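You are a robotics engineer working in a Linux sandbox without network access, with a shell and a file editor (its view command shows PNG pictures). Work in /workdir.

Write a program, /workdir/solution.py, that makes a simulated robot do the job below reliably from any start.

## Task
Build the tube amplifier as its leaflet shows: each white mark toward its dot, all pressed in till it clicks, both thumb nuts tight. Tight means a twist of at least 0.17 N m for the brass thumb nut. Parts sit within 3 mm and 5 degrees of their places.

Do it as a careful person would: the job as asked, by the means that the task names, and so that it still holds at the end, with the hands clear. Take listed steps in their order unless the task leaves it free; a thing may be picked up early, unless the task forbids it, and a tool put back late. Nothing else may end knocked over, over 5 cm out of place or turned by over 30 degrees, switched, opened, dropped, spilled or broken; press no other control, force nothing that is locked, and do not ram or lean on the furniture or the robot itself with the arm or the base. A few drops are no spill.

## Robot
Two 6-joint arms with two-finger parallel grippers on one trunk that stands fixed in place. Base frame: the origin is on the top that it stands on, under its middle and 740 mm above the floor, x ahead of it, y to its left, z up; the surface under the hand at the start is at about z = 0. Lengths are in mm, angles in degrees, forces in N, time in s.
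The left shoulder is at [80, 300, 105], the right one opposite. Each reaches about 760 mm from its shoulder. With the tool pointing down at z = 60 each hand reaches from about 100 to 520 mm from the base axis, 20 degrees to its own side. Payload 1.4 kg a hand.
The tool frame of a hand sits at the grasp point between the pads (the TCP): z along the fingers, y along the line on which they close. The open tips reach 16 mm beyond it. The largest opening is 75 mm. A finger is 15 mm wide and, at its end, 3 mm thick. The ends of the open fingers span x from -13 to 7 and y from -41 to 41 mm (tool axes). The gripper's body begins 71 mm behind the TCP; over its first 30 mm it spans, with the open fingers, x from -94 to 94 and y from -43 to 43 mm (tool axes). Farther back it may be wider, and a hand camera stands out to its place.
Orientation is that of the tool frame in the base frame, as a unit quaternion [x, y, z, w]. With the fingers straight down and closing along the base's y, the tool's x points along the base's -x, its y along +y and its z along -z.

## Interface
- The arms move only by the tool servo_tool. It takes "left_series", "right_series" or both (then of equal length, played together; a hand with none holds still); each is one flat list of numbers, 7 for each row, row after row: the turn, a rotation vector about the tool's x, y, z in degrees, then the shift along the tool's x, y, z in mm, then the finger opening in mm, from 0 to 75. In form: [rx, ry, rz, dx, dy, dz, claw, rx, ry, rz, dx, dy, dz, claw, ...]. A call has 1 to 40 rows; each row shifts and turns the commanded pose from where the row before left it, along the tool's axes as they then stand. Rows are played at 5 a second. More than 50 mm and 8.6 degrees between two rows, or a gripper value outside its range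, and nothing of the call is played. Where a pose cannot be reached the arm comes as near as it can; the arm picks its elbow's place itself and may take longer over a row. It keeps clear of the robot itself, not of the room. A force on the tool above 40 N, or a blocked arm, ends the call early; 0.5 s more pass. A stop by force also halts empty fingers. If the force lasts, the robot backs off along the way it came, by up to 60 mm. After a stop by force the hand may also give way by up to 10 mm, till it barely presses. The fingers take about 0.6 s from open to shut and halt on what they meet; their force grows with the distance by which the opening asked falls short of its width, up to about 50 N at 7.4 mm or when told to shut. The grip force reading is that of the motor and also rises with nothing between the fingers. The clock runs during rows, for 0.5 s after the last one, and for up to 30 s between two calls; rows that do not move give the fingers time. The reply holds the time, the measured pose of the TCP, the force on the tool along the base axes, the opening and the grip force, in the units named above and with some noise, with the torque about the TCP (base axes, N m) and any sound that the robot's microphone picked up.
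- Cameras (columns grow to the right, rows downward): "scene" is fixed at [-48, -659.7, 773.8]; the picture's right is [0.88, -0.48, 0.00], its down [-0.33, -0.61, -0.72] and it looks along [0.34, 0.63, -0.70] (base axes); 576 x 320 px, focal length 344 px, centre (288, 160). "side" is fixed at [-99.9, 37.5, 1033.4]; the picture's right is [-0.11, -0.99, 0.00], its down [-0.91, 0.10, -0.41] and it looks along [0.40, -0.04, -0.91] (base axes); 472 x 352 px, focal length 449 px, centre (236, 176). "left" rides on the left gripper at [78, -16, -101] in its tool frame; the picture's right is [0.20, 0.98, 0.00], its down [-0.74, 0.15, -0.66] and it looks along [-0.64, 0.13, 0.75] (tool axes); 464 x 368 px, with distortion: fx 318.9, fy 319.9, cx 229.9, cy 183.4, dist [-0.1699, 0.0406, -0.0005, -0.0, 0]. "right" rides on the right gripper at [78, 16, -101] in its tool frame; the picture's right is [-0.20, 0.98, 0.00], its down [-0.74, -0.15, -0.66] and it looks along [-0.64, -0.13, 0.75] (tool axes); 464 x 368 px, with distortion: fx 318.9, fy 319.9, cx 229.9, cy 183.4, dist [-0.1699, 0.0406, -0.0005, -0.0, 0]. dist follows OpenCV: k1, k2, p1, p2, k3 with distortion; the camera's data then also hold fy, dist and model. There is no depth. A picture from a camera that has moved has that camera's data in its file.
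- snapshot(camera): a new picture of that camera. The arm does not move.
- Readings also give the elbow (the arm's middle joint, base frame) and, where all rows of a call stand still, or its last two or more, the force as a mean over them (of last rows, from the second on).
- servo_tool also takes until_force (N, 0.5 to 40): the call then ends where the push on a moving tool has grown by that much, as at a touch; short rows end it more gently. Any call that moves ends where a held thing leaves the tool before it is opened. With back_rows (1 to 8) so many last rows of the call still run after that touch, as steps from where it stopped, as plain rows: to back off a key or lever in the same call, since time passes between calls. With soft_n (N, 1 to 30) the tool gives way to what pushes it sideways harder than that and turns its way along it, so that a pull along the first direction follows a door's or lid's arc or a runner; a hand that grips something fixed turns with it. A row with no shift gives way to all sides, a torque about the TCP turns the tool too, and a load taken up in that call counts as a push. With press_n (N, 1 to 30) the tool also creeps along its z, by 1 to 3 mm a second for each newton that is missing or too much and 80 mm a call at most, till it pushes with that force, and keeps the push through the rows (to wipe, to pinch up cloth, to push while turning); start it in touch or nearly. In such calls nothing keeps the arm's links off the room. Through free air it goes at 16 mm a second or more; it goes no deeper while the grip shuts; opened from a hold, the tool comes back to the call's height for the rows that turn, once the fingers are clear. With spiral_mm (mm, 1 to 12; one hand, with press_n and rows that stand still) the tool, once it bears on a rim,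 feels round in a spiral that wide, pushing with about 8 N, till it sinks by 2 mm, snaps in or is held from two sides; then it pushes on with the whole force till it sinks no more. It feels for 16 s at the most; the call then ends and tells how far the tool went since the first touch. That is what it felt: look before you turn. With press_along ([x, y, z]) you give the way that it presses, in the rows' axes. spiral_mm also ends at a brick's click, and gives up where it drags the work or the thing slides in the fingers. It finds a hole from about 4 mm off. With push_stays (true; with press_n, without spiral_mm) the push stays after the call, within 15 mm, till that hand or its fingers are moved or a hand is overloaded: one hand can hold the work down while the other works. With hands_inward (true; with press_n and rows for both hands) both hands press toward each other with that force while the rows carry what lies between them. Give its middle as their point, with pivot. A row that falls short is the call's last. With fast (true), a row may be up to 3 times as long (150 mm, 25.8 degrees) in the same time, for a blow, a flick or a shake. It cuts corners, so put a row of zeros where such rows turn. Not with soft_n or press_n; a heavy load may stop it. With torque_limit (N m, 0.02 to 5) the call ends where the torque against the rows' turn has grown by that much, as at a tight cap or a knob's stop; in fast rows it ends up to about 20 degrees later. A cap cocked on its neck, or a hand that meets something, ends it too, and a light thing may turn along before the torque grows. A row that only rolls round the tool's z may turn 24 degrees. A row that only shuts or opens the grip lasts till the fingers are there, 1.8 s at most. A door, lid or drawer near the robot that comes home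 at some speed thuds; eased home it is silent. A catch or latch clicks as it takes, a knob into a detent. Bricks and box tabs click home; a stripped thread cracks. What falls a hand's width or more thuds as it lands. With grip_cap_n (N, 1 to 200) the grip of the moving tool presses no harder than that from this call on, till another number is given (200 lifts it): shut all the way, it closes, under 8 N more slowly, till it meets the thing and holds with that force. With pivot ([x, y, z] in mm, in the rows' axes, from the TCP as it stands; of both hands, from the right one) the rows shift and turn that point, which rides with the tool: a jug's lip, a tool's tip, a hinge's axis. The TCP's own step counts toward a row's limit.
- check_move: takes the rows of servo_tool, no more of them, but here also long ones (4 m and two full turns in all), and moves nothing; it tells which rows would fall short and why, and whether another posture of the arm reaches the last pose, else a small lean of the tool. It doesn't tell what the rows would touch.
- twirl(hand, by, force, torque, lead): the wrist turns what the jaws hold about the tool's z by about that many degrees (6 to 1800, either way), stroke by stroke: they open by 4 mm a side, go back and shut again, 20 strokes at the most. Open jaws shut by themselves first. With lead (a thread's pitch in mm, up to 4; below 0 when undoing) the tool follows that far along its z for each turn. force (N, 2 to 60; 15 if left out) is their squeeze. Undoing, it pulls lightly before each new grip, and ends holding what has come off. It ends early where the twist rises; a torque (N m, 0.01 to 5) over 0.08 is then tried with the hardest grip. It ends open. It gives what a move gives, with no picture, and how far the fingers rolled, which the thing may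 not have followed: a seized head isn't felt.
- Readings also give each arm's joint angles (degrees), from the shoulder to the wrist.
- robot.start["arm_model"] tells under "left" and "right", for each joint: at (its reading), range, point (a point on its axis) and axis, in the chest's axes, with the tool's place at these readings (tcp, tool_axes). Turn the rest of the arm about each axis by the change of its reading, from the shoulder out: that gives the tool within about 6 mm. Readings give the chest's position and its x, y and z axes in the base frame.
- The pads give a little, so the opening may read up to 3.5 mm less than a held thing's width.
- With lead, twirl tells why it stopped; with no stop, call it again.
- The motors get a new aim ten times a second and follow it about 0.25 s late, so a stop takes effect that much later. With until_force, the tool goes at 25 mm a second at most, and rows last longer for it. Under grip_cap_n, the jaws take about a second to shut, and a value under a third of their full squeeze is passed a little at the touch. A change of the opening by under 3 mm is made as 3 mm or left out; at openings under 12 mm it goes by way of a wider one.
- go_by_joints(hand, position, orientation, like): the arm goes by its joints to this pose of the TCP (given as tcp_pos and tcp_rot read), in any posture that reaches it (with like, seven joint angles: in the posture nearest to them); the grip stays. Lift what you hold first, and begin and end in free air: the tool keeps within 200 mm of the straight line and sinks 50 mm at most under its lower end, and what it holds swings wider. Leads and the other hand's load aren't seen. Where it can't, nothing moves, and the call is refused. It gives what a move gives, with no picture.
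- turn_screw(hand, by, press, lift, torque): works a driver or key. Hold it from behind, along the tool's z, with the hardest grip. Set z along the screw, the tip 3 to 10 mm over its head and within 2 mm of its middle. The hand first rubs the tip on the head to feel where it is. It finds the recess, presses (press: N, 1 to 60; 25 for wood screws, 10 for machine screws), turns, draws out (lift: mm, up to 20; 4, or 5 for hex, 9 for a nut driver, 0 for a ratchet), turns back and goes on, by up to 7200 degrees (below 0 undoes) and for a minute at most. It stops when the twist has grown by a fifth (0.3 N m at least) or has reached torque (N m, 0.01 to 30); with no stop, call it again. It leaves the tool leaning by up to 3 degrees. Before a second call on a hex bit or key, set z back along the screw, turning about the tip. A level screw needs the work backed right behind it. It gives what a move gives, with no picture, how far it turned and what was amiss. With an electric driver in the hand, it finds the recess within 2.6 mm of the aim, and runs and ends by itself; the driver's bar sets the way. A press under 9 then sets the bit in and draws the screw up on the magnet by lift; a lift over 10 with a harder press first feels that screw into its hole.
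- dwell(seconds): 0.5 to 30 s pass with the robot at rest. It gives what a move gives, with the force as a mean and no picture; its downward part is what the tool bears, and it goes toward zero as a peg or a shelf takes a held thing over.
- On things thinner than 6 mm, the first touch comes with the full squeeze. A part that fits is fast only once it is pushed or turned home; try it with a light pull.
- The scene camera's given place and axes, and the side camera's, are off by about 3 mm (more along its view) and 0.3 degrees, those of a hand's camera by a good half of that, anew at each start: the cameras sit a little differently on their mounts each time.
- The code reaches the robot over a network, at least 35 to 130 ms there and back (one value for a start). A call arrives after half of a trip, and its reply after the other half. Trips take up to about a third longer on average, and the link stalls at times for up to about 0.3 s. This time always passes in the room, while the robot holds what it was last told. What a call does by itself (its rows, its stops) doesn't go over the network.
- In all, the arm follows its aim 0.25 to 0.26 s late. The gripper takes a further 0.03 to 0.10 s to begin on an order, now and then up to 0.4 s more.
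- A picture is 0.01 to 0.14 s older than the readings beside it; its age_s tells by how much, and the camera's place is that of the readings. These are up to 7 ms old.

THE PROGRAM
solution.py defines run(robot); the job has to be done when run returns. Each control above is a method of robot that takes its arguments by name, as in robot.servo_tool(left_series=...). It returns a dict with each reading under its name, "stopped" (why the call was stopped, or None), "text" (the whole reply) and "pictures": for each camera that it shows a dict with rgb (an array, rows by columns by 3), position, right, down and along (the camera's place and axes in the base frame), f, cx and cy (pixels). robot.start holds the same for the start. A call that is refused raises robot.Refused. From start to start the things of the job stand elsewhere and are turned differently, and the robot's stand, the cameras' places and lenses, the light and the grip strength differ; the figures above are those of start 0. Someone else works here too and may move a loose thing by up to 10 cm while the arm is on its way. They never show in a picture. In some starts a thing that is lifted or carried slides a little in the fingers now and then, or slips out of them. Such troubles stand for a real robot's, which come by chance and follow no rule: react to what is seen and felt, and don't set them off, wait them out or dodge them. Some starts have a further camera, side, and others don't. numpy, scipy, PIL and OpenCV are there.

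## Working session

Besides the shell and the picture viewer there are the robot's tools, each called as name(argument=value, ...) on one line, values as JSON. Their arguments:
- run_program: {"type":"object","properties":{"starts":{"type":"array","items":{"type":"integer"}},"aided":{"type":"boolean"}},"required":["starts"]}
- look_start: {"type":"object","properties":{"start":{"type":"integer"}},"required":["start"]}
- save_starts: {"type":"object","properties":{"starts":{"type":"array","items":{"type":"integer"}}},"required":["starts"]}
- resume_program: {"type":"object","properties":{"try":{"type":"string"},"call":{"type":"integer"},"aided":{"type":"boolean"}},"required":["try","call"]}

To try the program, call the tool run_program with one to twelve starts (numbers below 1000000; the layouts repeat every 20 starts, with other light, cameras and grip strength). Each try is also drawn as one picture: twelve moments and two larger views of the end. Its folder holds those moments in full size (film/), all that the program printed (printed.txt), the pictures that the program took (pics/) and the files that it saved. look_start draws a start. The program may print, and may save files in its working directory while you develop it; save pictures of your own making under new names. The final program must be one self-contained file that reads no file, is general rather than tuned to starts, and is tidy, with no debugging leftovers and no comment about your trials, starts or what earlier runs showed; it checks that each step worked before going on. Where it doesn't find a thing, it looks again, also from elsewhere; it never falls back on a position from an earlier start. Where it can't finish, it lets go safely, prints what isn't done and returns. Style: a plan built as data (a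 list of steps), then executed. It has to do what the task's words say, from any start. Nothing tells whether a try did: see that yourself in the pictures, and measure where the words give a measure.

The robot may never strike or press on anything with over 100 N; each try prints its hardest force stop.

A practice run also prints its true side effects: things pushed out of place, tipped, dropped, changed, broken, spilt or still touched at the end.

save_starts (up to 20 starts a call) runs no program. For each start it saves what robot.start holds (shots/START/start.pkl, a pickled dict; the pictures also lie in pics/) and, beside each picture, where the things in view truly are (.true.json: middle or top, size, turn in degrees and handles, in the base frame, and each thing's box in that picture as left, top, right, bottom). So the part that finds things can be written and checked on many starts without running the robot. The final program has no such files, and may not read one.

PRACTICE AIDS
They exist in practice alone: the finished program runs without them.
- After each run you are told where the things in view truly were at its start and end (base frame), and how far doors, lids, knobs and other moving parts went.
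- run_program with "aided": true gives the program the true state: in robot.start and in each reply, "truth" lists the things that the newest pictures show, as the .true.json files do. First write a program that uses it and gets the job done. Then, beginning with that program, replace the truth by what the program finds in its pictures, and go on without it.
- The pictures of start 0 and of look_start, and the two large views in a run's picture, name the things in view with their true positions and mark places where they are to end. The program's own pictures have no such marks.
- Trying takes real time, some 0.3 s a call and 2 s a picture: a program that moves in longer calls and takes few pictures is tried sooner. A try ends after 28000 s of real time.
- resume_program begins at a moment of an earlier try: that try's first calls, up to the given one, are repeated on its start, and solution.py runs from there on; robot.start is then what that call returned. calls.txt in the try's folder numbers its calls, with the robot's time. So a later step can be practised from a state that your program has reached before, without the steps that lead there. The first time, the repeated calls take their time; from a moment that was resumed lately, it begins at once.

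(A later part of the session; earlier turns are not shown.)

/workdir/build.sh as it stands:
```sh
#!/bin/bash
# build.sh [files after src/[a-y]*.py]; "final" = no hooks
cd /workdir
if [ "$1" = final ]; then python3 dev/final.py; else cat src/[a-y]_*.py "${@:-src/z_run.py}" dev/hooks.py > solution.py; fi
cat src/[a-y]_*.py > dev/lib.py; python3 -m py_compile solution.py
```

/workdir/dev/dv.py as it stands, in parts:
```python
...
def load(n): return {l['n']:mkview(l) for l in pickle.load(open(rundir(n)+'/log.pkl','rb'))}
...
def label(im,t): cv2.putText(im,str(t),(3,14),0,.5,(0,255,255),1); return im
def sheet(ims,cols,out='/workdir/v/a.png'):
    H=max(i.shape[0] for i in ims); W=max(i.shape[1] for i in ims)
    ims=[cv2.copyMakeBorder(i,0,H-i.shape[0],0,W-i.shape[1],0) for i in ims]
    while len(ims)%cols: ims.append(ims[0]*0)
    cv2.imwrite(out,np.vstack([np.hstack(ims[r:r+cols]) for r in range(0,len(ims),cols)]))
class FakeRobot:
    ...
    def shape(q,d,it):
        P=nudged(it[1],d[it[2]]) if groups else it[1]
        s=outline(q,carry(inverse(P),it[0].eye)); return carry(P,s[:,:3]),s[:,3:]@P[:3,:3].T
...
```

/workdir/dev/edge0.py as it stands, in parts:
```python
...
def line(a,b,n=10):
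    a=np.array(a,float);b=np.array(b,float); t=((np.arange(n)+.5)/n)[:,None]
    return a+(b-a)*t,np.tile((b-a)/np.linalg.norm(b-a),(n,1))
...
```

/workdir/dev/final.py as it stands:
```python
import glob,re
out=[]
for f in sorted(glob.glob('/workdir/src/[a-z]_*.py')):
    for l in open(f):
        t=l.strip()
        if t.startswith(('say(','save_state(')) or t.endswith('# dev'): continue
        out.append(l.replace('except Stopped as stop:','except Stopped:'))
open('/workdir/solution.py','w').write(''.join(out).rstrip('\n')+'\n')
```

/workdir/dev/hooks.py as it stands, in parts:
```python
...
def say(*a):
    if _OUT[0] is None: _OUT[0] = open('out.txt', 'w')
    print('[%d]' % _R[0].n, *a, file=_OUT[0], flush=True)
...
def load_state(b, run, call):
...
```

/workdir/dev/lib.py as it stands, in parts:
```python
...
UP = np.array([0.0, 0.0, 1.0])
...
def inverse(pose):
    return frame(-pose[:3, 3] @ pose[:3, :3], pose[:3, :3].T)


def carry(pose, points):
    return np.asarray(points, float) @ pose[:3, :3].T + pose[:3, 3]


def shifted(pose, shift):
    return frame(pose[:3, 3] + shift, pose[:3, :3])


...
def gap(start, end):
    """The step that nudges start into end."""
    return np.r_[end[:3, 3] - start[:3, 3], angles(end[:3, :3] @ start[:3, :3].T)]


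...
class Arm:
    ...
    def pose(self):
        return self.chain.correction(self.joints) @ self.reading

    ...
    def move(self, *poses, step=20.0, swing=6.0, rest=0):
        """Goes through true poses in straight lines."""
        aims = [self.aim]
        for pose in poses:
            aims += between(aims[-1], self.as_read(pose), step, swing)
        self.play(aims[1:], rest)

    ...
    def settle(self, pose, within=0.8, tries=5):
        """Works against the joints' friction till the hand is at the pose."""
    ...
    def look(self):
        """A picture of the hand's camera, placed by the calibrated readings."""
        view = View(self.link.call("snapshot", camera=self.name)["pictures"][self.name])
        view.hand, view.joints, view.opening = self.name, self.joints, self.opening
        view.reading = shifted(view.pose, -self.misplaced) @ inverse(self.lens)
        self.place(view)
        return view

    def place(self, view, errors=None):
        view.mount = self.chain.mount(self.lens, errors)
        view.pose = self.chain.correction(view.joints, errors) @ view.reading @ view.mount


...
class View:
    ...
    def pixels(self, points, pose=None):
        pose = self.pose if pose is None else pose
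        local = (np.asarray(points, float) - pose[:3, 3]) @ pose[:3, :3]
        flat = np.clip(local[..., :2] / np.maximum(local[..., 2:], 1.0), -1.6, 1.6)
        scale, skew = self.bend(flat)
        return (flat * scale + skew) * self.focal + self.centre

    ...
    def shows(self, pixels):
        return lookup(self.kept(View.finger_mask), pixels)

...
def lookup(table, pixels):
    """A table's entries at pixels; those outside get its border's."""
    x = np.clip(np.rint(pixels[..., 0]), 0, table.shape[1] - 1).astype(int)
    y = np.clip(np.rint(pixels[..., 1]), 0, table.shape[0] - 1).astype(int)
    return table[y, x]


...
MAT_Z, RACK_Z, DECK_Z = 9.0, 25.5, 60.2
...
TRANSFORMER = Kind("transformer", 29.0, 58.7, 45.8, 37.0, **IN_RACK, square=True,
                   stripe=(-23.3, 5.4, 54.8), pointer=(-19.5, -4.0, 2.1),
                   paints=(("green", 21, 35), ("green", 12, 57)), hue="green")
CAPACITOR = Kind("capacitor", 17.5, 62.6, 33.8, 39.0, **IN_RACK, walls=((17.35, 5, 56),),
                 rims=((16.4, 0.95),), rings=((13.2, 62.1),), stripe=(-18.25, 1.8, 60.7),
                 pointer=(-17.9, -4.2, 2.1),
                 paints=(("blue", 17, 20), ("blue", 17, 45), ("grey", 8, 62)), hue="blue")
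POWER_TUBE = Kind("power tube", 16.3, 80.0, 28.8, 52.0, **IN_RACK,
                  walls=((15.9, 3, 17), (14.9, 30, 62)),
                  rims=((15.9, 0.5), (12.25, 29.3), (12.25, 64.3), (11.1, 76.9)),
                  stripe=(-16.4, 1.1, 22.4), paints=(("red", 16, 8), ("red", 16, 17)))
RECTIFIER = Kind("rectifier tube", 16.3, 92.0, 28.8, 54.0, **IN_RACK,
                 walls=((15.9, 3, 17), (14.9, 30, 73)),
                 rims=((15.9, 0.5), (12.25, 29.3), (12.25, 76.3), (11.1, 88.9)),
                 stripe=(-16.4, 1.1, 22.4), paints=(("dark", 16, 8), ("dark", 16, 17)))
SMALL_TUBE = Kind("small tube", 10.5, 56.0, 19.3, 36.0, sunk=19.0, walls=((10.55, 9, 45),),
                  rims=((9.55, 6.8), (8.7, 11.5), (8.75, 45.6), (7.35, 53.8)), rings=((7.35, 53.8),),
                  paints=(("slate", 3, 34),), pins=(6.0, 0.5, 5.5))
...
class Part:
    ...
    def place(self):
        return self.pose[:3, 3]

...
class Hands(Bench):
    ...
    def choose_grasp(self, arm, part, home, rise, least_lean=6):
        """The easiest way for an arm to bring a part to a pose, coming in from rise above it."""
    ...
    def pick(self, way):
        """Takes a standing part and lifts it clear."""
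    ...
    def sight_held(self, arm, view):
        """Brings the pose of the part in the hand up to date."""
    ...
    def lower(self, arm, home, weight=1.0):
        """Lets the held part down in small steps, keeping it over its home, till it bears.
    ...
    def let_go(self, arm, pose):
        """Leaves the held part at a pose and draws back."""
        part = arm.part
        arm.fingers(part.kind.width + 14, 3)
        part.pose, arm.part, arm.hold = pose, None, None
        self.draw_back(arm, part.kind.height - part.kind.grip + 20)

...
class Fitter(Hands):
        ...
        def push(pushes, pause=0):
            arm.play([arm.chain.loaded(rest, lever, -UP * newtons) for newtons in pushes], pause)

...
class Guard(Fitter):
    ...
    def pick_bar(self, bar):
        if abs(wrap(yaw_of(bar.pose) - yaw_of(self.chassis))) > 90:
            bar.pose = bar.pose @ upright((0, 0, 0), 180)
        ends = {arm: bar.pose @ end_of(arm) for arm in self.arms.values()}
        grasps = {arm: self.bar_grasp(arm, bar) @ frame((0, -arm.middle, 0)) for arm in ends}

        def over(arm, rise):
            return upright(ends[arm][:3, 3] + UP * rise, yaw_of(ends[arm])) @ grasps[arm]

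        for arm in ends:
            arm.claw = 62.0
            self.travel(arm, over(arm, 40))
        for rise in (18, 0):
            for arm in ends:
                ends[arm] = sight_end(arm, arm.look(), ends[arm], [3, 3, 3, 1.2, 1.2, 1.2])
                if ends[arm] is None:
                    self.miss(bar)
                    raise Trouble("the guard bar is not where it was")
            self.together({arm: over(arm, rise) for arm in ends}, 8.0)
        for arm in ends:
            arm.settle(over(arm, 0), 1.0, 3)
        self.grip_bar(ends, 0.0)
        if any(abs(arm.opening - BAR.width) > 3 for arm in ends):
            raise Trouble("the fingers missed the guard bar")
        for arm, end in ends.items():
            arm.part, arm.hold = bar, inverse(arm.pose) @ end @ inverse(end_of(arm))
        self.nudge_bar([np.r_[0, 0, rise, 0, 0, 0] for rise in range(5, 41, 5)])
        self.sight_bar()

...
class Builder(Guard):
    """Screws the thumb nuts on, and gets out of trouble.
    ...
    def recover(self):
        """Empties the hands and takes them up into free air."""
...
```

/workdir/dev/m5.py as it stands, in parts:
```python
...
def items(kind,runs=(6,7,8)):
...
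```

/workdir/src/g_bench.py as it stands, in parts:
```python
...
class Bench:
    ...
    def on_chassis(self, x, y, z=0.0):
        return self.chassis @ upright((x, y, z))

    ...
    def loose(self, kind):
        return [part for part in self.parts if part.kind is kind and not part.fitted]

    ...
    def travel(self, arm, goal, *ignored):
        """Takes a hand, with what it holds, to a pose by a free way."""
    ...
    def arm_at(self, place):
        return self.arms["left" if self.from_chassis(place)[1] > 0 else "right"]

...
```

View /workdir/runs/042_start119/film.png

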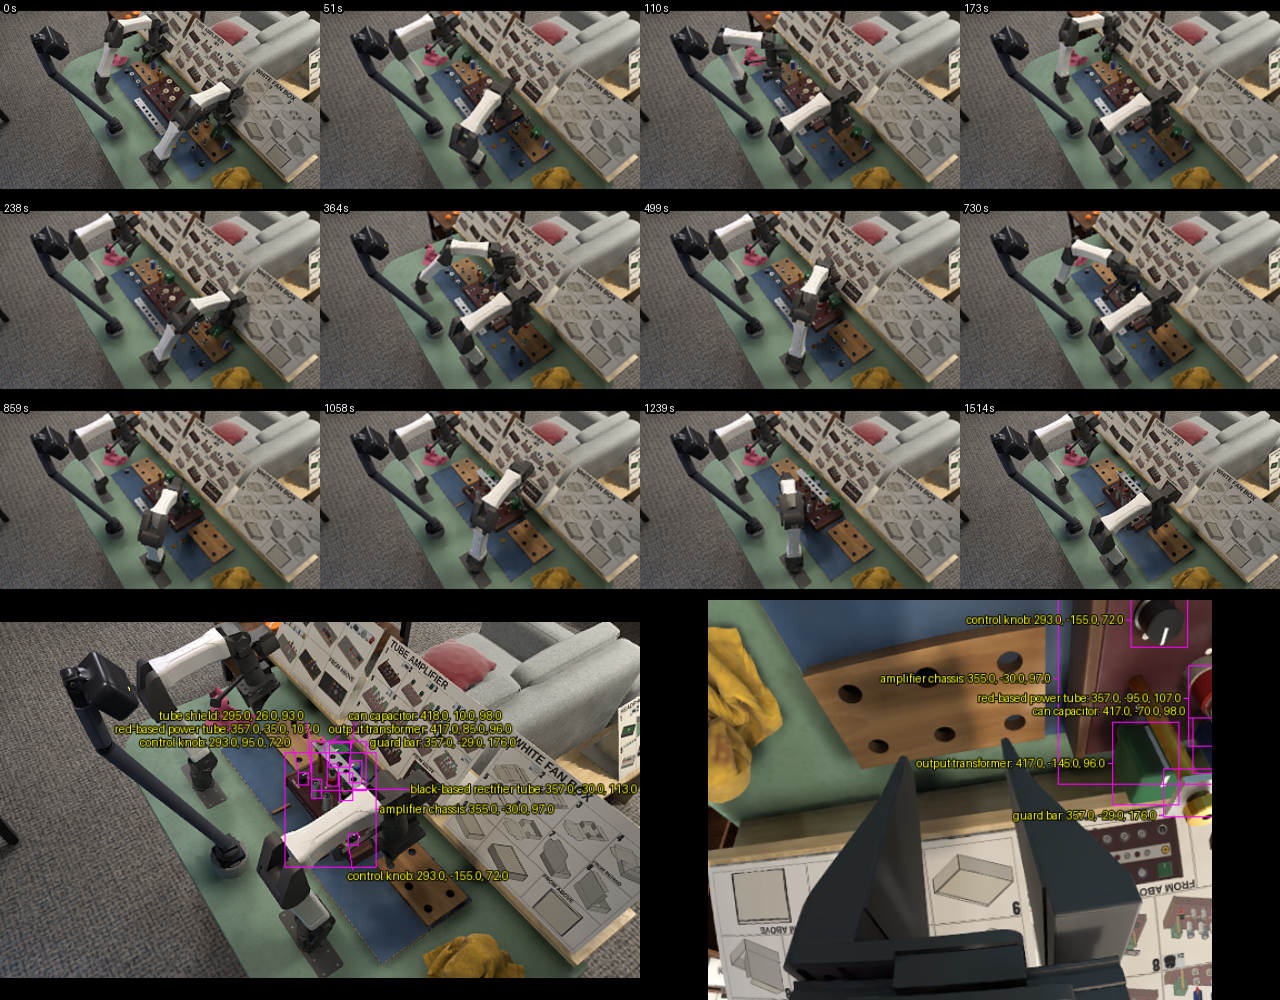

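```bash
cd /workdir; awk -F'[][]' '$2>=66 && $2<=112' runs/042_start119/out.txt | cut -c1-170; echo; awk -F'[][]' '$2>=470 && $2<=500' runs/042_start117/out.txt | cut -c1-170
```

```text
[67] NOTE survey -35 []
[67] == state fit the left transformer
[67] transformer left 2.8 yaw 17 0 lean 10 [421.6 348.4  24.9]
[70]   seen 70 0.94
[72]   seen 72 0.94
[73]   at [ 0.4  0.4  0.2 -0.   0.  -0.2] [ 0.5  0.6  0.8 -0.1 -0.2  0. ]
[76]   SLID [ 5.8  0.1 26.9 -0.1 -0.7  0.7]
[76]   held 76 0.88 [0. 0. 0. 0. 0. 0.]
[77] == state picked
[77] TROUBLE fit the left transformer the left hand finds no free way
[77] == state trouble
[81]   held 81 1.0 [-0.6  0.5  0.9 -0.4 -0.2 -0.5]
[86]   down 21.1 [-0.3  0.1 22.6  0.1 -0.  -0.1] [ 2.9 -0.1 -3.1]
[87]   down 18.6 [ 1.3  0.3 21.   0.1 -0.3 -0.1] [ 1.5  0.8 -2.8]
[88]   down 16.1 [-1.1  0.3 17.4 -0.2  0.1  0.1] [ 4.3 -0.6 -1.6]
[89]   down 13.6 [-0.5 -0.1 16.9 -0.2 -0.   0. ] [ 4.5  0.  -2.1]
[90]   down 11.1 [-1.1 -0.2 13.5 -0.1  0.1  0.1] [-4.1 -0.4 -4.3]
[91]   down 8.6 [-0.1 -1.1 13.3 -0.  -0.1  0. ] [ 1.2  1.6 -2.4]
[97]   down 21.0 [-1.5  0.6 21.3  0.   0.3  0. ] [-6.5 -1.7 -6.5]
[98]   down 18.5 [-0.6 -0.6 21.3 -0.1  0.1 -0.1] [ 1.3 -0.1 -3.3]
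[99]   down 16.0 [-0.1 -0.1 19.6 -0.  -0.   0. ] [ 1.4  0.  -3.4]
[100]   down 13.5 [ 0.1 -0.2 16.2 -0.  -0.   0. ] [ 1.7  0.3 -3.1]
[101]   down 11.0 [-0.6 -0.3 12.4 -0.1  0.1  0. ] [ 1.4 -0.5 -2.5]
[102]   down 8.5 [-0.2 -0.2  8.5 -0.  -0.1  0. ] [ 0.9  0.4 -2.6]
[103]   down 6.0 [ 0.3 -1.   7.3 -0.  -0.1 -0.1] [-5.5 -0.7 -6. ]
[104]   down 3.5 [ 0.4  0.7  6.3 -0.  -0.2  0.1] [ 2.3 -0.5 -3.4]
[105]   down 1.0 [ 0.4 -0.1  5.5  0.  -0.4 -0. ] [3.7 0.  1. ]
[108] == state fit the left transformer
[108] transformer left 8.3 yaw 17 0 lean 10 [422.  348.8  25.1]
[110]   seen 110 0.94
[112]   seen 112 0.91

[472]   down 48.8 [ 0.3  0.4 49.9  0.1  0.2 -0.2] [ 1.6 -1.2  1.1]
[473]   down 46.3 [-0.3  0.3 48.1  0.   0.1 -0.1] [ 1.1 -1.1 -0.4]
[474]   down 43.8 [-0.8 -0.9 45.1 -0.1  0.1 -0.2] [-1.   0.8  0.2]
[475]   down 41.3 [ 0.4  0.5 42.   0.1  0.2  0.1] [ 2.2 -2.7  0.4]
[476]   down 38.8 [ 0.6  0.5 39.8  0.1  0.1 -0. ] [ 1.6 -1.8  1.1]
[477]   down 36.3 [-0.2  1.  37.2  0.1  0.1 -0. ] [ 0.9 -1.7  0.9]
[478]   down 33.8 [ 0.7  0.4 34.8 -0.4 -0.   0.2] [ 4. -8.  3.]
[479]   down 31.3 [-0.2  0.  31.8 -0.3 -0.   0.1] [ 0.8 -1.8  0.5]
[480]   down 28.8 [-0.4  0.4 32.  -0.   0.1  0. ] [-0.4  1.8 -0.5]
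[481]   down 26.3 [ 0.3 -0.8 30.5 -0.3 -0.1  0. ] [ 0.3 -0.6  0.5]
[483]   press 6 [-2.8  1.9 19.6  1.2  1.3 -0.1] [-0.7  0.9 -0.1] []
[484]   STOP stopped in row 2 (left hand): the force on the tool passed its limit at 40 N (the readings are from after the stop); the commanded pose is now the measured o
[486]   held 486 0.98 [ 0.3 -0.1 -0.2  0.2 -0.2 -0.1]
[486]   chassis 486 (115, 0.88, array([-0.2, -0.1, -0. , -0.1, -0. , -0.1]))
[489]   held 489 1.0 [ 0.5 -0.1 -0.4  0.2 -0.1 -0.1]
[489]   chassis 489 (106, 0.8, array([-0.7, -0.8,  0.1, -0.1, -0.1, -0.2]))
[494]   down 13.9 [ 0.9  0.3 13.8  0.1 -0.1  0.5] [-1.   1.2  0.4]
[495]   down 11.4 [ 0.8  0.3 12.2  0.1 -0.1  0.4] [ 0.9 -0.6  0.6]
[496]   down 8.9 [ 0.5 -0.7 11.1  0.  -0.1  0.1] [ 0.2 -0.9  1.4]
[497]   down 6.4 [ 0.   0.4 10.   0.  -0.2  0.2] [ 1.1 -0.4  1.2]
[498]   down 3.9 [ 0.1  0.6  5.6  0.  -0.2  0.1] [-0.1  0.  -0.1]
[499]   down 1.4 [-0.2 -0.2  3.6  0.  -0.2  0.1] [ 0.3 -1.8  1.5]
[500]   down -1.1 [ 0.1  0.2  1.4  0.  -0.2  0.1] [-0.1  0.2  0.1]
```

```bash
cd /workdir; awk '$1>=477 && $1<=486' runs/042_start117/io.txt | cut -c1-260; echo; awk -F'[][]' '$2>=455 && $2<=471' runs/042_start117/out.txt | cut -c1-150; for s in 103 107 110 116; do echo == $s; awk '/state fit the .* shield/{on=1} /state fit the right knob/{on=0} on' runs/042_start$s/out.txt | grep -B1 "press 6\|^\[[0-9]*\] shield" | grep -v "^--\|== state" | cut -c1-130; done
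```

```text
477 674.6 servo left 2 {} [304.9, -13.4, 139.5] F [0.9, -1.7, 0.9] M [0.05, -0.03, 0.0] g 27.0 58.0
478 675.6 servo left 2 {} [305.7, -13.7, 137.0] F [4.0, -8.0, 3.0] M [0.1, 0.0, 0.03] g 27.0 58.2
479 676.6 servo left 2 {} [304.9, -14.1, 134.0] F [0.8, -1.8, 0.5] M [0.02, 0.02, 0.01] g 27.0 57.6
480 677.6 servo left 2 {} [304.7, -13.9, 134.2] F [-0.4, 1.8, -0.5] M [0.01, 0.0, 0.02] g 27.0 57.8
481 678.6 servo left 2 {} [305.3, -14.9, 132.7] F [0.3, -0.6, 0.5] M [0.01, -0.01, -0.01] g 27.0 57.9
482 679.4 servo left 1 {} [304.3, -14.5, 134.3] F [-3.6, 5.7, -3.2] M [-0.04, -0.02, 0.01] g 27.0 57.7
483 680.8 servo left 4 {} [303.1, -13.1, 122.6] F [-0.7, 0.9, -0.1] M [-0.05, 0.0, 0.0] g 27.0 58.4
484 681.7 servo left 3 {} [303.7, -13.2, 114.5] F [-0.5, -0.1, 0.1] M [0.02, 0.02, 0.02] g 27.0 58.5 stops so far: 1, the hardest at 40 N stopped in row 2 (left hand): the force on the tool passed its limit at 40 N (the readings are from after the stop); the c
485 682.7 servo left 2 {} [304.5, -14.1, 117.3] F [1.6, -2.0, 0.6] M [-0.01, 0.01, 0.0] g 27.0 58.4 stops so far: 1, the hardest at 40 N
486 snapshot left

[455]   chassis 455 (84, 0.88, array([ 0.2,  0.6, -0. , -0. , -0. , -0.1]))
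[455]   home 455 0.93 [ 0.2 -0.3  1.4 -0.2  0.1 -0. ]
[455] == state fit the middle shield
[455] shield left 6.8 yaw 0 0 lean 22 [266.4 196.5   8.8]
[457]   seen 457 0.86
[459]   seen 459 0.79
[461]   at [-1.2  0.8  0.5 -0.   0.   0. ] [-0.1  0.4  0.2  0.2  0.1  0.1]
[464]   held 464 0.81 [ 0.6  0.  -0.3  0.   0.2 -0. ]
[464] == state picked
[466]   held 466 0.98 [ 0.8 -0.1 -0.5  0.1  0.2 -0.1]
[466]   chassis 466 (137, 0.94, array([ 0.5,  0.4,  0.1, -0.1,  0. ,  0. ]))
[468]   held 468 0.96 [ 0.6 -0.  -0.3  0.   0.2 -0. ]
[468]   chassis 468 (128, 0.91, array([ 0.7,  0.6,  0.1, -0. ,  0.1,  0.1]))
== 103
[403] shield left 6.6 yaw 10 20 lean 22 [257.3 264.5   8.9]
[443]   down -3.0 [ 0.5  0.   1.1 -0.3 -0.3 -0.1] [ 0.5 -2.   2.7]
[445]   press 6 [-1.  -0.2  0.6 -0.2  0.2 -0.1] [ 0.3 -0.9  4.8] []
[453] shield left 5.9 yaw 0 0 lean 22 [257.5 189.6   9. ]
[479]   down 36.6 [-0.3 -0.4 40.8 -0.1 -0.  -0.1] [ 2.2 -5.1  3.7]
[481]   press 6 [-3.3  1.3 28.9  1.3  1.4 -0.1] [-0.3  1.1 -1.7] []
[495]   down 7.0 [ 1.1  0.2 11.4  0.1 -0.4  0.2] [ 0.3 -2.1  3.9]
[497]   press 6 [-0.9 -0.6 10.2 -0.3 -0.1 -0.2] [0.3 3.3 3.1] []
[510]   down 5.6 [ 0.2  0.9 11.1 -0.2 -0.   0.2] [-2.8  6.4 -1.3]
[512]   press 6 [-1.1  0.2 10.3  0.2  0.5  0. ] [-0.4  1.3  5.9] []
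[529]   down -1.1 [ 0.7 -0.4  1.9 -0.1 -0.2  0.1] [0.5 0.2 0.7]
[531]   press 6 [-0.2 -0.5 -1.1  0.1  0.4  0. ] [0.1 1.5 1.7] []
[540] shield right 8.1 yaw 10 -10 lean 22 [ 262.8 -342.4    8.4]
[580]   down -3.0 [-0.4  0.6  0.  -0.  -0.1  0.1] [2.  1.8 4.1]
[582]   press 6 [-0.3  0.1 -0.5  0.  -0.  -0. ] [-1.  -0.6  6.2] []
== 107
[419] shield left 7.2 yaw 10 20 lean 22 [265.4 272.2   8.8]
[456]   down -2.5 [ 0.5 -0.1  1.4 -0.5 -0.2  0.1] [ 1.  -1.8  4. ]
[458]   press 6 [-0.7 -0.2  0.7 -0.3 -0.  -0. ] [ 1.2 -3.8  6.8] []
[466] shield left 6.5 yaw 0 0 lean 22 [264.9 197.2   9. ]
[491]   down 26.5 [ 0.  -0.2 31.1 -0.3 -0.1  0. ] [ 0.2 -0.6  0.8]
[493]   press 6 [-3.   1.4 20.8  1.2  1.5 -0.2] [ 0.1 -0.5  0.8] []
[506]   down 6.0 [ 0.7 -1.  11.7 -0.2 -0.4 -0. ] [-0.1 -0.9  2.8]
[508]   press 6 [-1.5  0.5 -0.1  0.9  0.9  0.1] [0.8 0.4 1.6] []
[517] shield right 7.9 yaw 10 -10 lean 22 [ 265.3 -334.6    8.7]
[555]   down 4.3 [ 0.5 -0.5  9.   0.   0.1 -0.1] [2.2 2.6 1.5]
[557]   press 6 [-1.2 -0.7  3.  -0.4  0.7 -0. ] [-1.2  0.3  0.4] []
== 110
[419] shield left 6.8 yaw 33 23 lean 22 [234.8 282.5   9. ]
[446]   down 33.4 [ 0.4  0.3 37.8  0.2 -0.4 -0.1] [ 0.1 -0.2  0. ]
[448]   press 6 [-2.3  1.1 30.8  0.9  0.8 -0.2] [-0.4 -1.1  1.3] []
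[466]   down -1.1 [-0.1 -0.2  1.6  0.1  0.2 -0. ] [ 1.3 -2.6  3.5]
[468]   press 6 [-0.7 -0.4  0.6 -0.2 -0.   0. ] [-0.7  0.3  4.7] []
[476] shield left 5.7 yaw 3 3 lean 22 [239.2 208.    9.2]
[513]   down 6.0 [-0.2  0.4 11.6 -0.4 -0.3 -0.1] [ 1.7 -1.1  3.9]
[515]   press 6 [-1.2 -0.  11.1 -0.2 -0.  -0.3] [ 0.2 -1.9  8.1] []
[525]   down 6.9 [ 0.1 -0.2 11.6  0.1 -0.   0.1] [-0.6  0.2  1.3]
[527]   press 6 [-1.8  0.2  1.1  1.   1.1  0.1] [-0.4 -0.9 -0.1] []
[536] shield right 8.3 yaw -7 -7 lean 22 [ 270.1 -321.8    8.5]
[547] shield right 8.4 yaw 23 -7 lean 22 [ 233.6 -360.8    8.7]
[585]   down -2.6 [ 0.1  0.1 -0.1  0.3 -0.2 -0.1] [-0.8  2.3  3.5]
[587]   press 6 [-0.1 -0.4 -0.6  0.2 -0.1 -0. ] [-0.8  1.2  5.9] []
== 116
[420] shield left 6.9 yaw 10 20 lean 22 [266.  272.6   8.8]
[459]   down -3.2 [-0.1 -0.2  1.1 -0.2 -0.3  0.1] [ 1.  -1.4  2.4]
[461]   press 6 [-0.6 -0.4  0.1 -0.1 -0.1 -0. ] [0.  0.7 4. ] []
[468] shield left 6.3 yaw 0 0 lean 22 [266.4 198.6   8.2]
[504]   down 4.9 [ 0.7  0.2 11.  -0.5 -0.2  0.3] [ 1.3 -4.3  5.3]
[506]   press 6 [-1.2 -0.4 10.3  0.1  0.3  0.2] [-1.   1.9  4.1] []
[523]   down -2.9 [ 0.3 -0.   0.  -0.  -0.   0. ] [-0.7 -1.2  1.2]
[525]   press 6 [-0.3  0.3 -1.  -0.   0.2  0.1] [-0.1 -1.4  5.6] []
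[534] shield right 8.2 yaw -20 -10 lean 22 [ 264.8 -333.4    8.4]
[574]   down -2.8 [-0.   0.1 -0.2  0.1  0.   0. ] [-0.2  0.2  0.8]
[576]   press 6 [-0.8 -0.  -0.6 -0.1  0.2  0.1] [-0.4 -0.4  5.3] []
```

```bash
cd /workdir; ./p <<'E'
import re,collections
rows=[]
for d in glob.glob('/workdir/runs/042_*')+glob.glob('/workdir/runs/039_*'):
    seq=[]; kind=None
    for l in open(d+'/out.txt'):
        m=re.match(r'\[(\d+)\] (\D+) (left|right) ',l)
        if m and 'RESULT' not in l and 'state' not in l: kind=m.group(2)
        m=re.match(r'\[(\d+)\]\s+down (\S+) \[(.*?)\] \[(.*?)\]',l)
        if m and len(m.group(3).split())==6: seq.append((float(m.group(2)),float(m.group(3).split()[2]))); continue
        m=re.match(r'\[(\d+)\]\s+press 6 \[(.*?)\]',l)
        if m and len(seq)>=3:
            a,r=seq[-1]; after=float(m.group(2).split()[2])
            if r-a>=3.9 and r>4: rows.append((kind,r,r-a,seq[-2][1]-r,seq[-3][1]-r,r-after))
        seq=[]
for k in sorted({r[0] for r in rows}):
    R=sorted([r[1:] for r in rows if r[0]==k],key=lambda r:-r[0])
    print(k,len(R)); print('   '+' | '.join('%.1f: %.1f %.1f >%.0f'%(r[0],r[2],r[3],r[4]) for r in R[:26]))
E
```

```text
NOTE push home 3
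   5.4: 0.0 0.1 >0 | 4.8: 0.7 1.5 >1 | 4.5: 0.3 0.3 >1
capacitor 48
   15.0: 0.1 0.0 >5 | 14.7: 0.4 1.4 >5 | 14.5: 0.3 0.6 >3 | 14.5: -0.1 0.4 >4 | 14.5: 0.2 0.9 >1 | 13.8: 0.5 1.5 >4 | 13.7: 0.5 0.8 >1 | 13.6: 0.0 0.1 >2 | 13.6: 0.9 0.5 >4 | 13.5: 0.4 0.6 >1 | 13.4: 0.2 0.4 >3 | 13.3: 0.4 1.1 >4 | 13.2: -0.2 0.5 >4 | 13.0: 0.9 2.6 >4 | 13.0: 0.3 1.4 >3 | 13.0: 0.5 0.4 >5 | 13.0: 0.2 1.7 >3 | 12.9: 0.2 0.8 >4 | 12.9: 0.2 1.6 >3 | 12.9: 0.4 1.2 >1 | 12.8: 0.0 0.2 >3 | 12.8: 0.3 0.4 >4 | 12.8: 0.4 0.7 >4 | 12.8: 0.3 3.5 >2 | 12.8: 0.4 0.7 >3 | 12.8: 0.5 0.7 >4
knob 13
   14.1: 0.0 0.1 >8 | 13.2: 0.3 2.0 >1 | 13.2: 0.7 2.9 >1 | 13.1: 0.4 3.0 >7 | 12.9: 0.1 0.8 >6 | 12.7: 0.2 1.6 >4 | 12.7: 0.0 1.8 >5 | 12.7: 0.2 2.0 >7 | 12.5: 0.3 0.7 >6 | 12.2: 0.0 1.1 >1 | 12.1: 0.5 0.5 >7 | 5.5: 0.1 1.2 >3 | 4.2: 0.3 2.6 >3
power tube 2
   8.4: 1.9 3.5 >8 | 4.6: -0.2 1.0 >3
rectifier tube 1
   15.8: 1.5 1.7 >10
shield 39
   49.0: 0.9 1.1 >11 | 43.8: 1.0 3.4 >7 | 40.8: 0.0 4.4 >12 | 39.5: 1.7 4.4 >9 | 38.2: 1.3 1.9 >14 | 37.8: 0.7 3.7 >7 | 31.1: 1.2 1.9 >10 | 30.5: 1.5 1.3 >11 | 27.0: 0.8 2.6 >8 | 23.5: 1.9 3.7 >6 | 21.6: 1.2 2.9 >7 | 21.4: 1.1 2.6 >10 | 16.8: 0.6 2.9 >5 | 16.2: 2.4 2.7 >4 | 16.0: 1.0 3.8 >5 | 13.1: -0.2 2.5 >2 | 12.0: 0.4 0.5 >1 | 11.9: 0.1 3.1 >1 | 11.8: 0.4 0.4 >10 | 11.8: -0.2 0.3 >10 | 11.7: 0.2 0.2 >12 | 11.6: 0.2 0.3 >0 | 11.6: 0.6 2.3 >10 | 11.6: 0.2 2.7 >9 | 11.5: -0.2 1.1 >10 | 11.4: 0.1 0.3 >1
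small tube 27
   14.6: 0.0 0.2 >1 | 14.3: 1.9 3.4 >8 | 14.2: 0.3 0.1 >1 | 14.1: -0.3 -0.3 >1 | 14.0: 0.2 1.1 >8 | 13.9: 0.3 2.6 >4 | 13.9: 0.0 0.9 >1 | 13.9: 0.2 0.0 >0 | 13.6: 0.2 0.2 >1 | 13.6: 0.0 0.1 >1 | 13.6: 0.0 0.3 >1 | 13.5: 0.0 0.2 >1 | 13.3: 0.4 1.4 >3 | 13.2: 0.8 1.2 >10 | 13.1: 0.1 1.3 >1 | 13.0: 0.3 1.1 >10 | 12.9: 0.3 3.2 >0 | 12.8: 1.7 3.0 >8 | 12.7: 0.2 0.4 >1 | 8.8: 0.5 4.1 >7 | 7.8: 1.3 2.0 >8 | 7.6: 0.4 0.9 >6 | 7.1: 1.7 3.7 >6 | 6.9: 0.9 2.6 >6 | 5.4: -0.1 2.5 >5 | 5.0: 1.5 4.1 >2
transformer 10
   14.9: -1.6 0.8 >5 | 11.5: 0.7 2.4 >6 | 10.8: 0.4 1.4 >8 | 10.3: 0.8 1.0 >10 | 9.3: 0.3 1.9 >8 | 8.9: 1.4 2.1 >8 | 7.1: 0.0 3.9 >6 | 6.0: 1.3 2.3 >6 | 5.9: 1.7 2.2 >6 | 4.1: 1.6 4.2 >4
```

```bash
cd /workdir; ./p <<'E'
sub('h_hands','''    def lower(self, arm, home, weight=1.0):
        """Lets the held part down in small steps, keeping it over its home, till it bears.

        The hand's aim is then left by weight below where the hand is.
        """
        asked = rise = gap(home, arm.pose @ arm.hold)[2]
        while rise - asked < 4.0 and asked > -1.0:
''','''    def lower(self, arm, home, weight=1.0, rim=np.inf):
        """Lets the held part down in small steps, keeping it over its home, till it bears.

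        Well above the rim, a lag is more likely the joints' friction. The hand's aim is left
        by weight below where the hand ends.
        """
        asked = rise = gap(home, arm.pose @ arm.hold)[2]
        while rise - asked < (4.0 if rise < rim + 3 else 8.0) and asked > -1.0:
''')
sub('h_hands','''            self.lower(arm, target)
            if self.press''','''            self.lower(arm, target, rim=slot.rim)
            if self.press''')
sub('h_hands','''        last, rise = 0, gap(home, arm.pose @ arm.hold)[2]
''','''        last, sunk, rise = 0, 0.0, gap(home, arm.pose @ arm.hold)[2]
''')
sub('h_hands','''                push(np.arange(last + 2, force + 1, 2), 1)''','''                push(np.arange((last if sunk < 5 else 0) + 2, force + 1, 2), 1)''')
E
cat dev/x_lie.py | head -60
cat > dev/x_stand.py <<'E'
def run(robot):
    b = Builder(robot, [])
    load_state(b, '042_start115', 67)
    spots = {TRANSFORMER: (-130, 190), CAPACITOR: (-130, -170), RECTIFIER: (-60, -215), POWER_TUBE: (-155, 130), SMALL_TUBE: (-150, 260)}
    for kind, spot in spots.items():
        try:
            part = max(b.loose(kind), key=lambda p: p.place[1] * np.sign(spot[1]))
            stage = b.on_chassis(*spot, MAT_Z - DECK_Z + kind.spigot)
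            way = b.choose_grasp(b.arm_at(part.place), part, stage, 30)
            if way.arm is None: say('no way', kind.name); continue
            b.pick(way); arm = way.arm
            def hand_at(rise): return shifted(way.goal, UP * rise) @ inverse(arm.hold)
            b.travel(arm, hand_at(30)); b.sight_held(arm, arm.look()); arm.move(hand_at(8), step=6); arm.settle(hand_at(8))
            b.lower(arm, shifted(way.goal, UP * -8)); b.let_go(arm, way.goal)
            robot.dwell(seconds=2); arm.look()
            say('TRUTH', kind.name, way.goal[:3, 3], [(t['centre'], t['tilt']) for t in robot.truth if np.linalg.norm(np.array(t['centre'])[:2] - way.goal[:2, 3]) < 70], b.link.sounds)
        except Trouble as t:
            say('TROUBLE', t); b.recover()
E
./build.sh dev/x_stand.py; grep -n "== state" runs/042_start115/out.txt | head -4
```

```text
# experiment: lay parts on their sides, then look at them from many sides
def run(robot):
    b = Builder(robot, [])
    b.calibrate(); b.survey(); rng = np.random.default_rng(_ST)
    for arm in b.arms.values():
        kinds = [SHIELD, SMALL_TUBE, RECTIFIER if arm.side < 0 else POWER_TUBE, CAPACITOR, TRANSFORMER]
        spots = [(-125, 255), (-110, 345), (-55, 230), (-50, 310), (30, 300)]
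        for kind, (x, y) in zip(kinds, spots):
            try:
                part = min(b.loose(kind), key=lambda p: -p.place[1] * arm.side)
                way = b.choose_grasp(arm, part, part.pose, 30); b.pick(way)
                level = RACK_Z if x > -40 else MAT_Z
                place = np.r_[b.on_chassis(x, arm.side * y)[:2, 3], level + kind.grip + kind.spigot + 20]
                for _ in range(60):
                    pose = tool_pose(place + UP * _ / 2, rng.uniform(-80, 80), rng.choice([-25, 55]))
                    if arm.chain.reaches(pose, 4) and clearance(carry(pose, hand_and_load(arm)), b.blocks()) > 4: break
                b.travel(arm, pose); arm.fingers(75, 4); part.pose = on_its_side(kind, np.r_[place[:2], level + kind.girth], 0); arm.part = arm.hold = None
                b.draw_back(arm, 40); say('dropped', kind.name, place)
            except Trouble as t:
                say('TROUBLE', kind.name, t)
                try: b.recover()
                except Trouble as t: say('TROUBLE', t)
    save_state(b, 'dropped')
    for arm in b.arms.values():
        for aside in (0, 35, -35):
            list(b.looks(arm, [b.on_chassis(x, arm.side * y, -35)[:3, 3] for x, y in ((-20, 330), (-30, 250), (-110, 320), (-110, 240))], aside))
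    b.withdraw(); save_state(b, 'looked')
1:[0] == state calibrate the arms
3:[32] == state find the parts
6:[67] == state fit the left transformer
12:[78] == state picked
```

resume_program(try="042_start115", call=67, aided=true)

```text
start 115: the program ran to its end; ended at 315 s after 119 calls; force stops 0; side effects: none; picture: runs/043_start115/film.png
truly, at the start (base frame, mm): amplifier chassis middle [355.0, -30.0, 97.0], turned -90.0 degrees; guard bar middle [203.0, -30.0, 24.0], turned -90.0 degrees; output transformer middle [420.0, 348.0, 47.0], turned -73.0 degrees; can capacitor middle [420.0, 273.0, 49.0], turned -87.0 degrees; red-based power tube middle [420.0, 198.0, 58.0], turned -101.0 degrees; control knob middle [265.0, 348.0, 20.0], turned -115.0 degrees; output transformer middle [420.0, -333.0, 47.0], turned -68.0 degrees; can capacitor middle [420.0, -408.0, 49.0], turned -82.0 degrees; red-based power tube middle [420.0, -258.0, 58.0], turned -96.0 degrees; control knob middle [265.0, -408.0, 20.0], turned -110.0 degrees; black-based rectifier tube middle [345.0, -258.0, 64.0], turned -63.0 degrees; small tube middle [345.0, 198.0, 37.0], turned -77.0 degrees; tube shield middle [265.0, 273.0, 36.0], turned -91.0 degrees; small tube middle [345.0, 273.0, 37.0], turned -105.0 degrees; tube shield middle [265.0, -333.0, 36.0], turned -119.0 degrees; small tube middle [345.0, -333.0, 37.0], turned -72.0 degrees
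truly, at the end (base frame, mm): amplifier chassis middle [355.0, -30.0, 97.0], turned -90.0 degrees; guard bar middle [203.0, -27.0, 24.0], turned -90.0 degrees; output transformer middle [101.0, 132.0, 23.0], turned -55.0 degrees; can capacitor middle [420.0, 273.0, 49.0], turned -87.0 degrees; red-based power tube middle [193.0, 56.0, 42.0], turned -4.0 degrees; control knob middle [265.0, 348.0, 20.0], turned -115.0 degrees; output transformer middle [420.0, -333.0, 47.0], turned -68.0 degrees; can capacitor middle [229.0, -201.0, 47.0], turned -90.0 degrees; red-based power tube middle [420.0, -258.0, 58.0], turned -96.0 degrees; control knob middle [265.0, -408.0, 20.0], turned -110.0 degrees; black-based rectifier tube middle [298.0, -246.0, 62.0], turned -91.0 degrees; small tube middle [345.0, 198.0, 37.0], turned -77.0 degrees; tube shield middle [265.0, 273.0, 36.0], turned -91.0 degrees; small tube middle [205.0, 230.0, 37.0], turned -55.0 degrees; tube shield middle [265.0, -333.0, 36.0], turned -119.0 degrees; small tube middle [345.0, -333.0, 37.0], turned -72.0 degrees
```

```bash
cd /workdir; grep -v "seen\|state\|held\| at " runs/043_start115/out.txt | cut -c1-220; python3 - <<'E'
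import glob
print(sorted(glob.glob('/workdir/runs/043_start115/film/*'))[-4:])
E
```

```text
[67] transformer left 2.2 yaw 17 0 lean 14 [422.7 348.5  24.1]
[80] capacitor right 1.5 yaw 7 0 lean 10 [ 419.4 -407.3   25.4]
[100]   down 13.3 [ 0.9  0.3 14.8  0.  -0.3 -0.1] [0.4 0.9 0. ]
[101]   down 10.8 [ 0.3  0.1 13.   0.  -0.1  0. ] [ 0.   0.2 -0.3]
[102]   down 8.3 [ 0.3  0.5 10.9  0.  -0.1  0. ] [ 0.6  0.6 -0.6]
[103]   down 5.8 [ 0.1 -0.2  8.6  0.  -0.1 -0.1] [ 0.4 -0.2  1.1]
[104]   down 3.3 [ 0.2 -0.4  8.5  0.  -0.  -0.1] [-0.2  0.6  3.4]
[109] TRUTH capacitor [ 227.3 -200.6   22.5] [([229.0, -201.0, 47.0], 0)] []
[109] rectifier tube right 0.8 yaw 28 0 lean 10 [ 343.8 -257.3   25.3]
[129]   down 12.6 [ 0.4 -0.  14.7 -0.   0.1 -0. ] [ 0.2  0.2 -0.8]
[130]   down 10.1 [ 0.6 -0.2 12.4 -0.  -0.1 -0. ] [0.4 0.5 0.3]
[131]   down 7.6 [-0.8 -0.2  9.9 -0.   0.2 -0. ] [0.3 0.1 0.4]
[132]   down 5.1 [-0.3  0.1  8.3 -0.  -0.1 -0. ] [-0.7 -0.5  0.4]
[133]   down 2.6 [ 0.2 -0.2  8.1  0.1 -0.2 -0.1] [0.6 0.2 4.2]
[138] TRUTH rectifier tube [ 297.3 -245.5   22.5] [([298.0, -246.0, 62.0], 0)] []
[138] power tube left 1.3 yaw 9 20 lean 14 [420.4 197.5  24.8]
[157]   down 13.9 [-0.6  1.5 16.2  0.2 -0.1 -0.1] [0.2 2.1 8.5]
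[158]   down 11.4 [-0.6  1.5 16.   0.2 -0.1 -0.1] [-0.1  2.8 11.4]
[163] TRUTH power tube [201.6  99.3  22.5] [([193.0, 56.0, 42.0], 92)] []
[163] small tube left 1.9 yaw 0 50 lean 14 [345.7 273.3   9.2]
[176]   down 13.8 [-1.   0.4 13.6  0.1  0.2  0.1] [-1.3 -1.1  1.2]
[177]   down 11.3 [ 0.  -0.2 12.3  0.   0.1  0. ] [-1.   0.5  1.2]
[178]   down 8.8 [0.2 0.3 9.6 0.1 0.1 0.1] [ 0.2 -0.7  0.6]
[179]   down 6.3 [ 0.1  0.5  6.8  0.2  0.2 -0.1] [-1.7  0.6  1.1]
[180]   down 3.8 [-0.1  0.3  6.7  0.1 -0.  -0.1] [-0.5  1.1  4.3]
[181]   down 1.3 [-0.2 -0.1  6.7  0.1 -0.  -0.2] [1.1 0.6 8.4]
[186] TRUTH small tube [206.4 229.3   9. ] [([205.0, 230.0, 37.0], 0)] []
[186] real 296 cpu 28
['/workdir/runs/043_start115/film/08_194s.png', '/workdir/runs/043_start115/film/09_232s.png', '/workdir/runs/043_start115/film/10_277s.png', '/workdir/runs/043_start115/film/11_315s.png']
```

View /workdir/runs/043_start115/film.png

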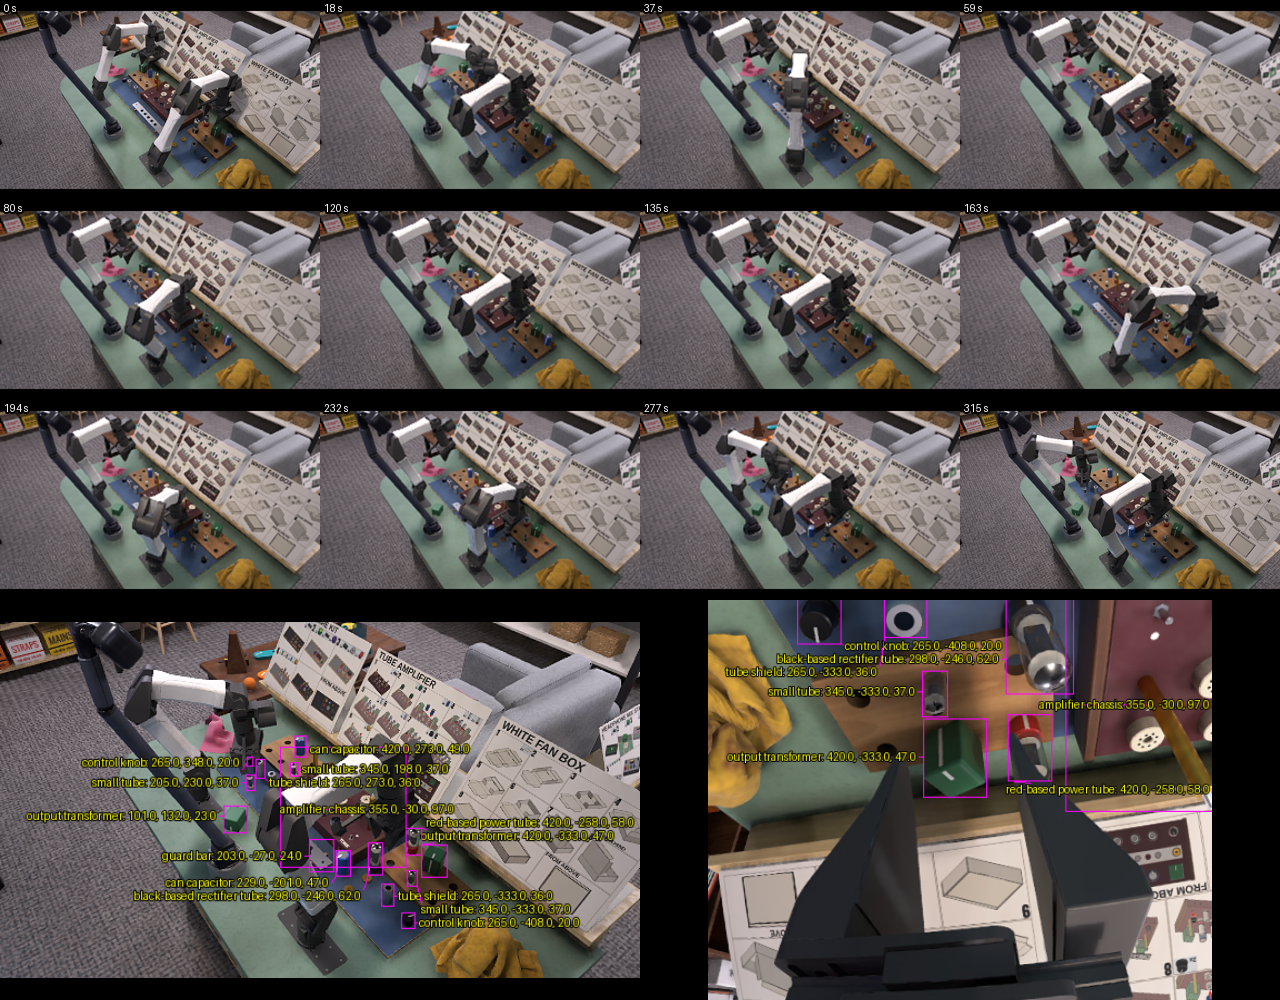

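```bash
cd /workdir; sed -n 1,12p runs/043_start115/out.txt | cut -c1-200; awk '$1<=81' runs/043_start115/io.txt | cut -c1-300
```

```text
[67] transformer left 2.2 yaw 17 0 lean 14 [422.7 348.5  24.1]
[70]   seen 70 0.95
[72]   seen 72 0.94
[74]   at [-1.2 -0.4  0.8 -0.1  0.1 -0.2] [-0.6 -0.3  0.7  0.2 -0.1  0.1]
[77]   held 77 0.98 [-0.   0.6  1.1 -0.7 -0.2 -0.3]
[77] == state picked
[78] TROUBLE stopped in row 22 (left hand): the held thing left the tool; the commanded pose is now the measured one
[80] capacitor right 1.5 yaw 7 0 lean 10 [ 419.4 -407.3   25.4]
[83]   seen 83 0.89
[85]   seen 85 0.87
[89]   at [0.6 0.6 1.2 0.1 0.1 0.9] [ 0.   0.4 -1.5 -0.   0.3  0.1]
[92]   held 92 0.91 [ 0.3 -0.1  0.2 -0.   0.4 -0.2]
68 134.9 servo right 14 {} [259.3, -301.6, 211.5] F [0.3, 0.2, -0.5] M [0.02, 0.04, -0.03] g 75.0 0.2
69 137.9 servo left 10 {} [392.1, 340.4, 118.3] F [-0.2, -0.9, -0.6] M [-0.06, 0.05, -0.04] g 69.9 0.1
70 snapshot left
71 140.0 servo left 5 {} [418.5, 347.8, 92.5] F [-2.0, -0.2, -0.8] M [-0.02, 0.01, -0.01] g 69.9 0.0
72 snapshot left
73 141.5 servo left 3 {} [419.8, 348.5, 74.6] F [0.5, -0.3, -0.1] M [0.01, -0.01, 0.0] g 69.9 0.0
74 142.3 servo left 1 {} [420.1, 349.5, 71.9] F [-1.2, -0.4, 1.4] M [-0.02, 0.0, -0.02] g 69.9 0.0
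75 144.0 servo left 4 {} [420.9, 349.5, 71.6] F [0.6, -0.3, 0.6] M [0.1, 0.0, 0.03] g 45.8 50.1
76 145.8 servo left 6 {} [416.6, 348.8, 95.0] F [-1.5, -0.4, -5.6] M [-0.04, -0.04, 0.03] g 45.8 49.8
77 snapshot left
78 152.5 servo left 25 {} [195.9, 158.1, 124.0] F [-0.3, 0.8, 2.8] M [0.09, 0.02, 0.09] g 0.0 39.3 stopped in row 22 (left hand): the held thing left the tool; the commanded pose is now the measured one
79 153.5 servo left 2 {} [196.0, 158.3, 124.2] F [0.0, 0.5, 0.3] M [-0.01, -0.01, 0.01] g 12.0 0.1
80 155.5 servo left 6 {} [196.6, 158.3, 159.1] F [-0.5, 1.2, -1.6] M [-0.06, -0.03, -0.01] g 12.0 0.1
81 159.8 servo left 10 {} [260.9, 301.3, 211.3] F [-1.3, -1.0, -0.1] M [0.02, -0.04, 0.0] g 12.0 0.0
```

```bash
cd /workdir
./p <<'E'
V=load((42,107)); L=[v for v in V.values() if v.notes['where'].startswith('looks')]; C=L[-1].notes['chassis']
# top-down mosaic at mat height
xs=np.arange(-330,200,1.0); ys=np.arange(-520,520,1.0); G=np.stack(np.meshgrid(xs[::-1],ys[::-1],indexing='ij'),-1); P=carry(C,np.dstack([G,np.full(G.shape[:2],MAT_Z-DECK_Z)]))
st=[]
for v in L+[v for v in V.values() if v.n>700 and v.notes['where'].startswith(('pick','sight_bar'))]:
    px=v.pixels(P); ok=v.shows(px)&(((P-v.eye)@v.pose[:3,2])>60); st.append(np.where(ok[...,None],lookup(v.rgb,px),np.nan))
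im=np.nan_to_num(np.nanmedian(st,0)).astype(np.uint8)[...,::-1].copy()
for x in range(-300,200,50): cv2.line(im,(0,199-x),(12,199-x),(0,255,255)); cv2.putText(im,str(x),(14,203-x),0,.4,(0,255,255))
for y in range(-500,501,50): cv2.line(im,(519-y,0),(519-y,12),(0,255,255)); cv2.putText(im,str(y),(505-y,24),0,.4,(0,255,255))
cv2.rectangle(im,(519-420,199-110),(519+420,199+187),(0,0,255))
cv2.imwrite('/workdir/v/a.png',im)
E
```

```text
<string>:7: RuntimeWarning: All-NaN slice encountered
```

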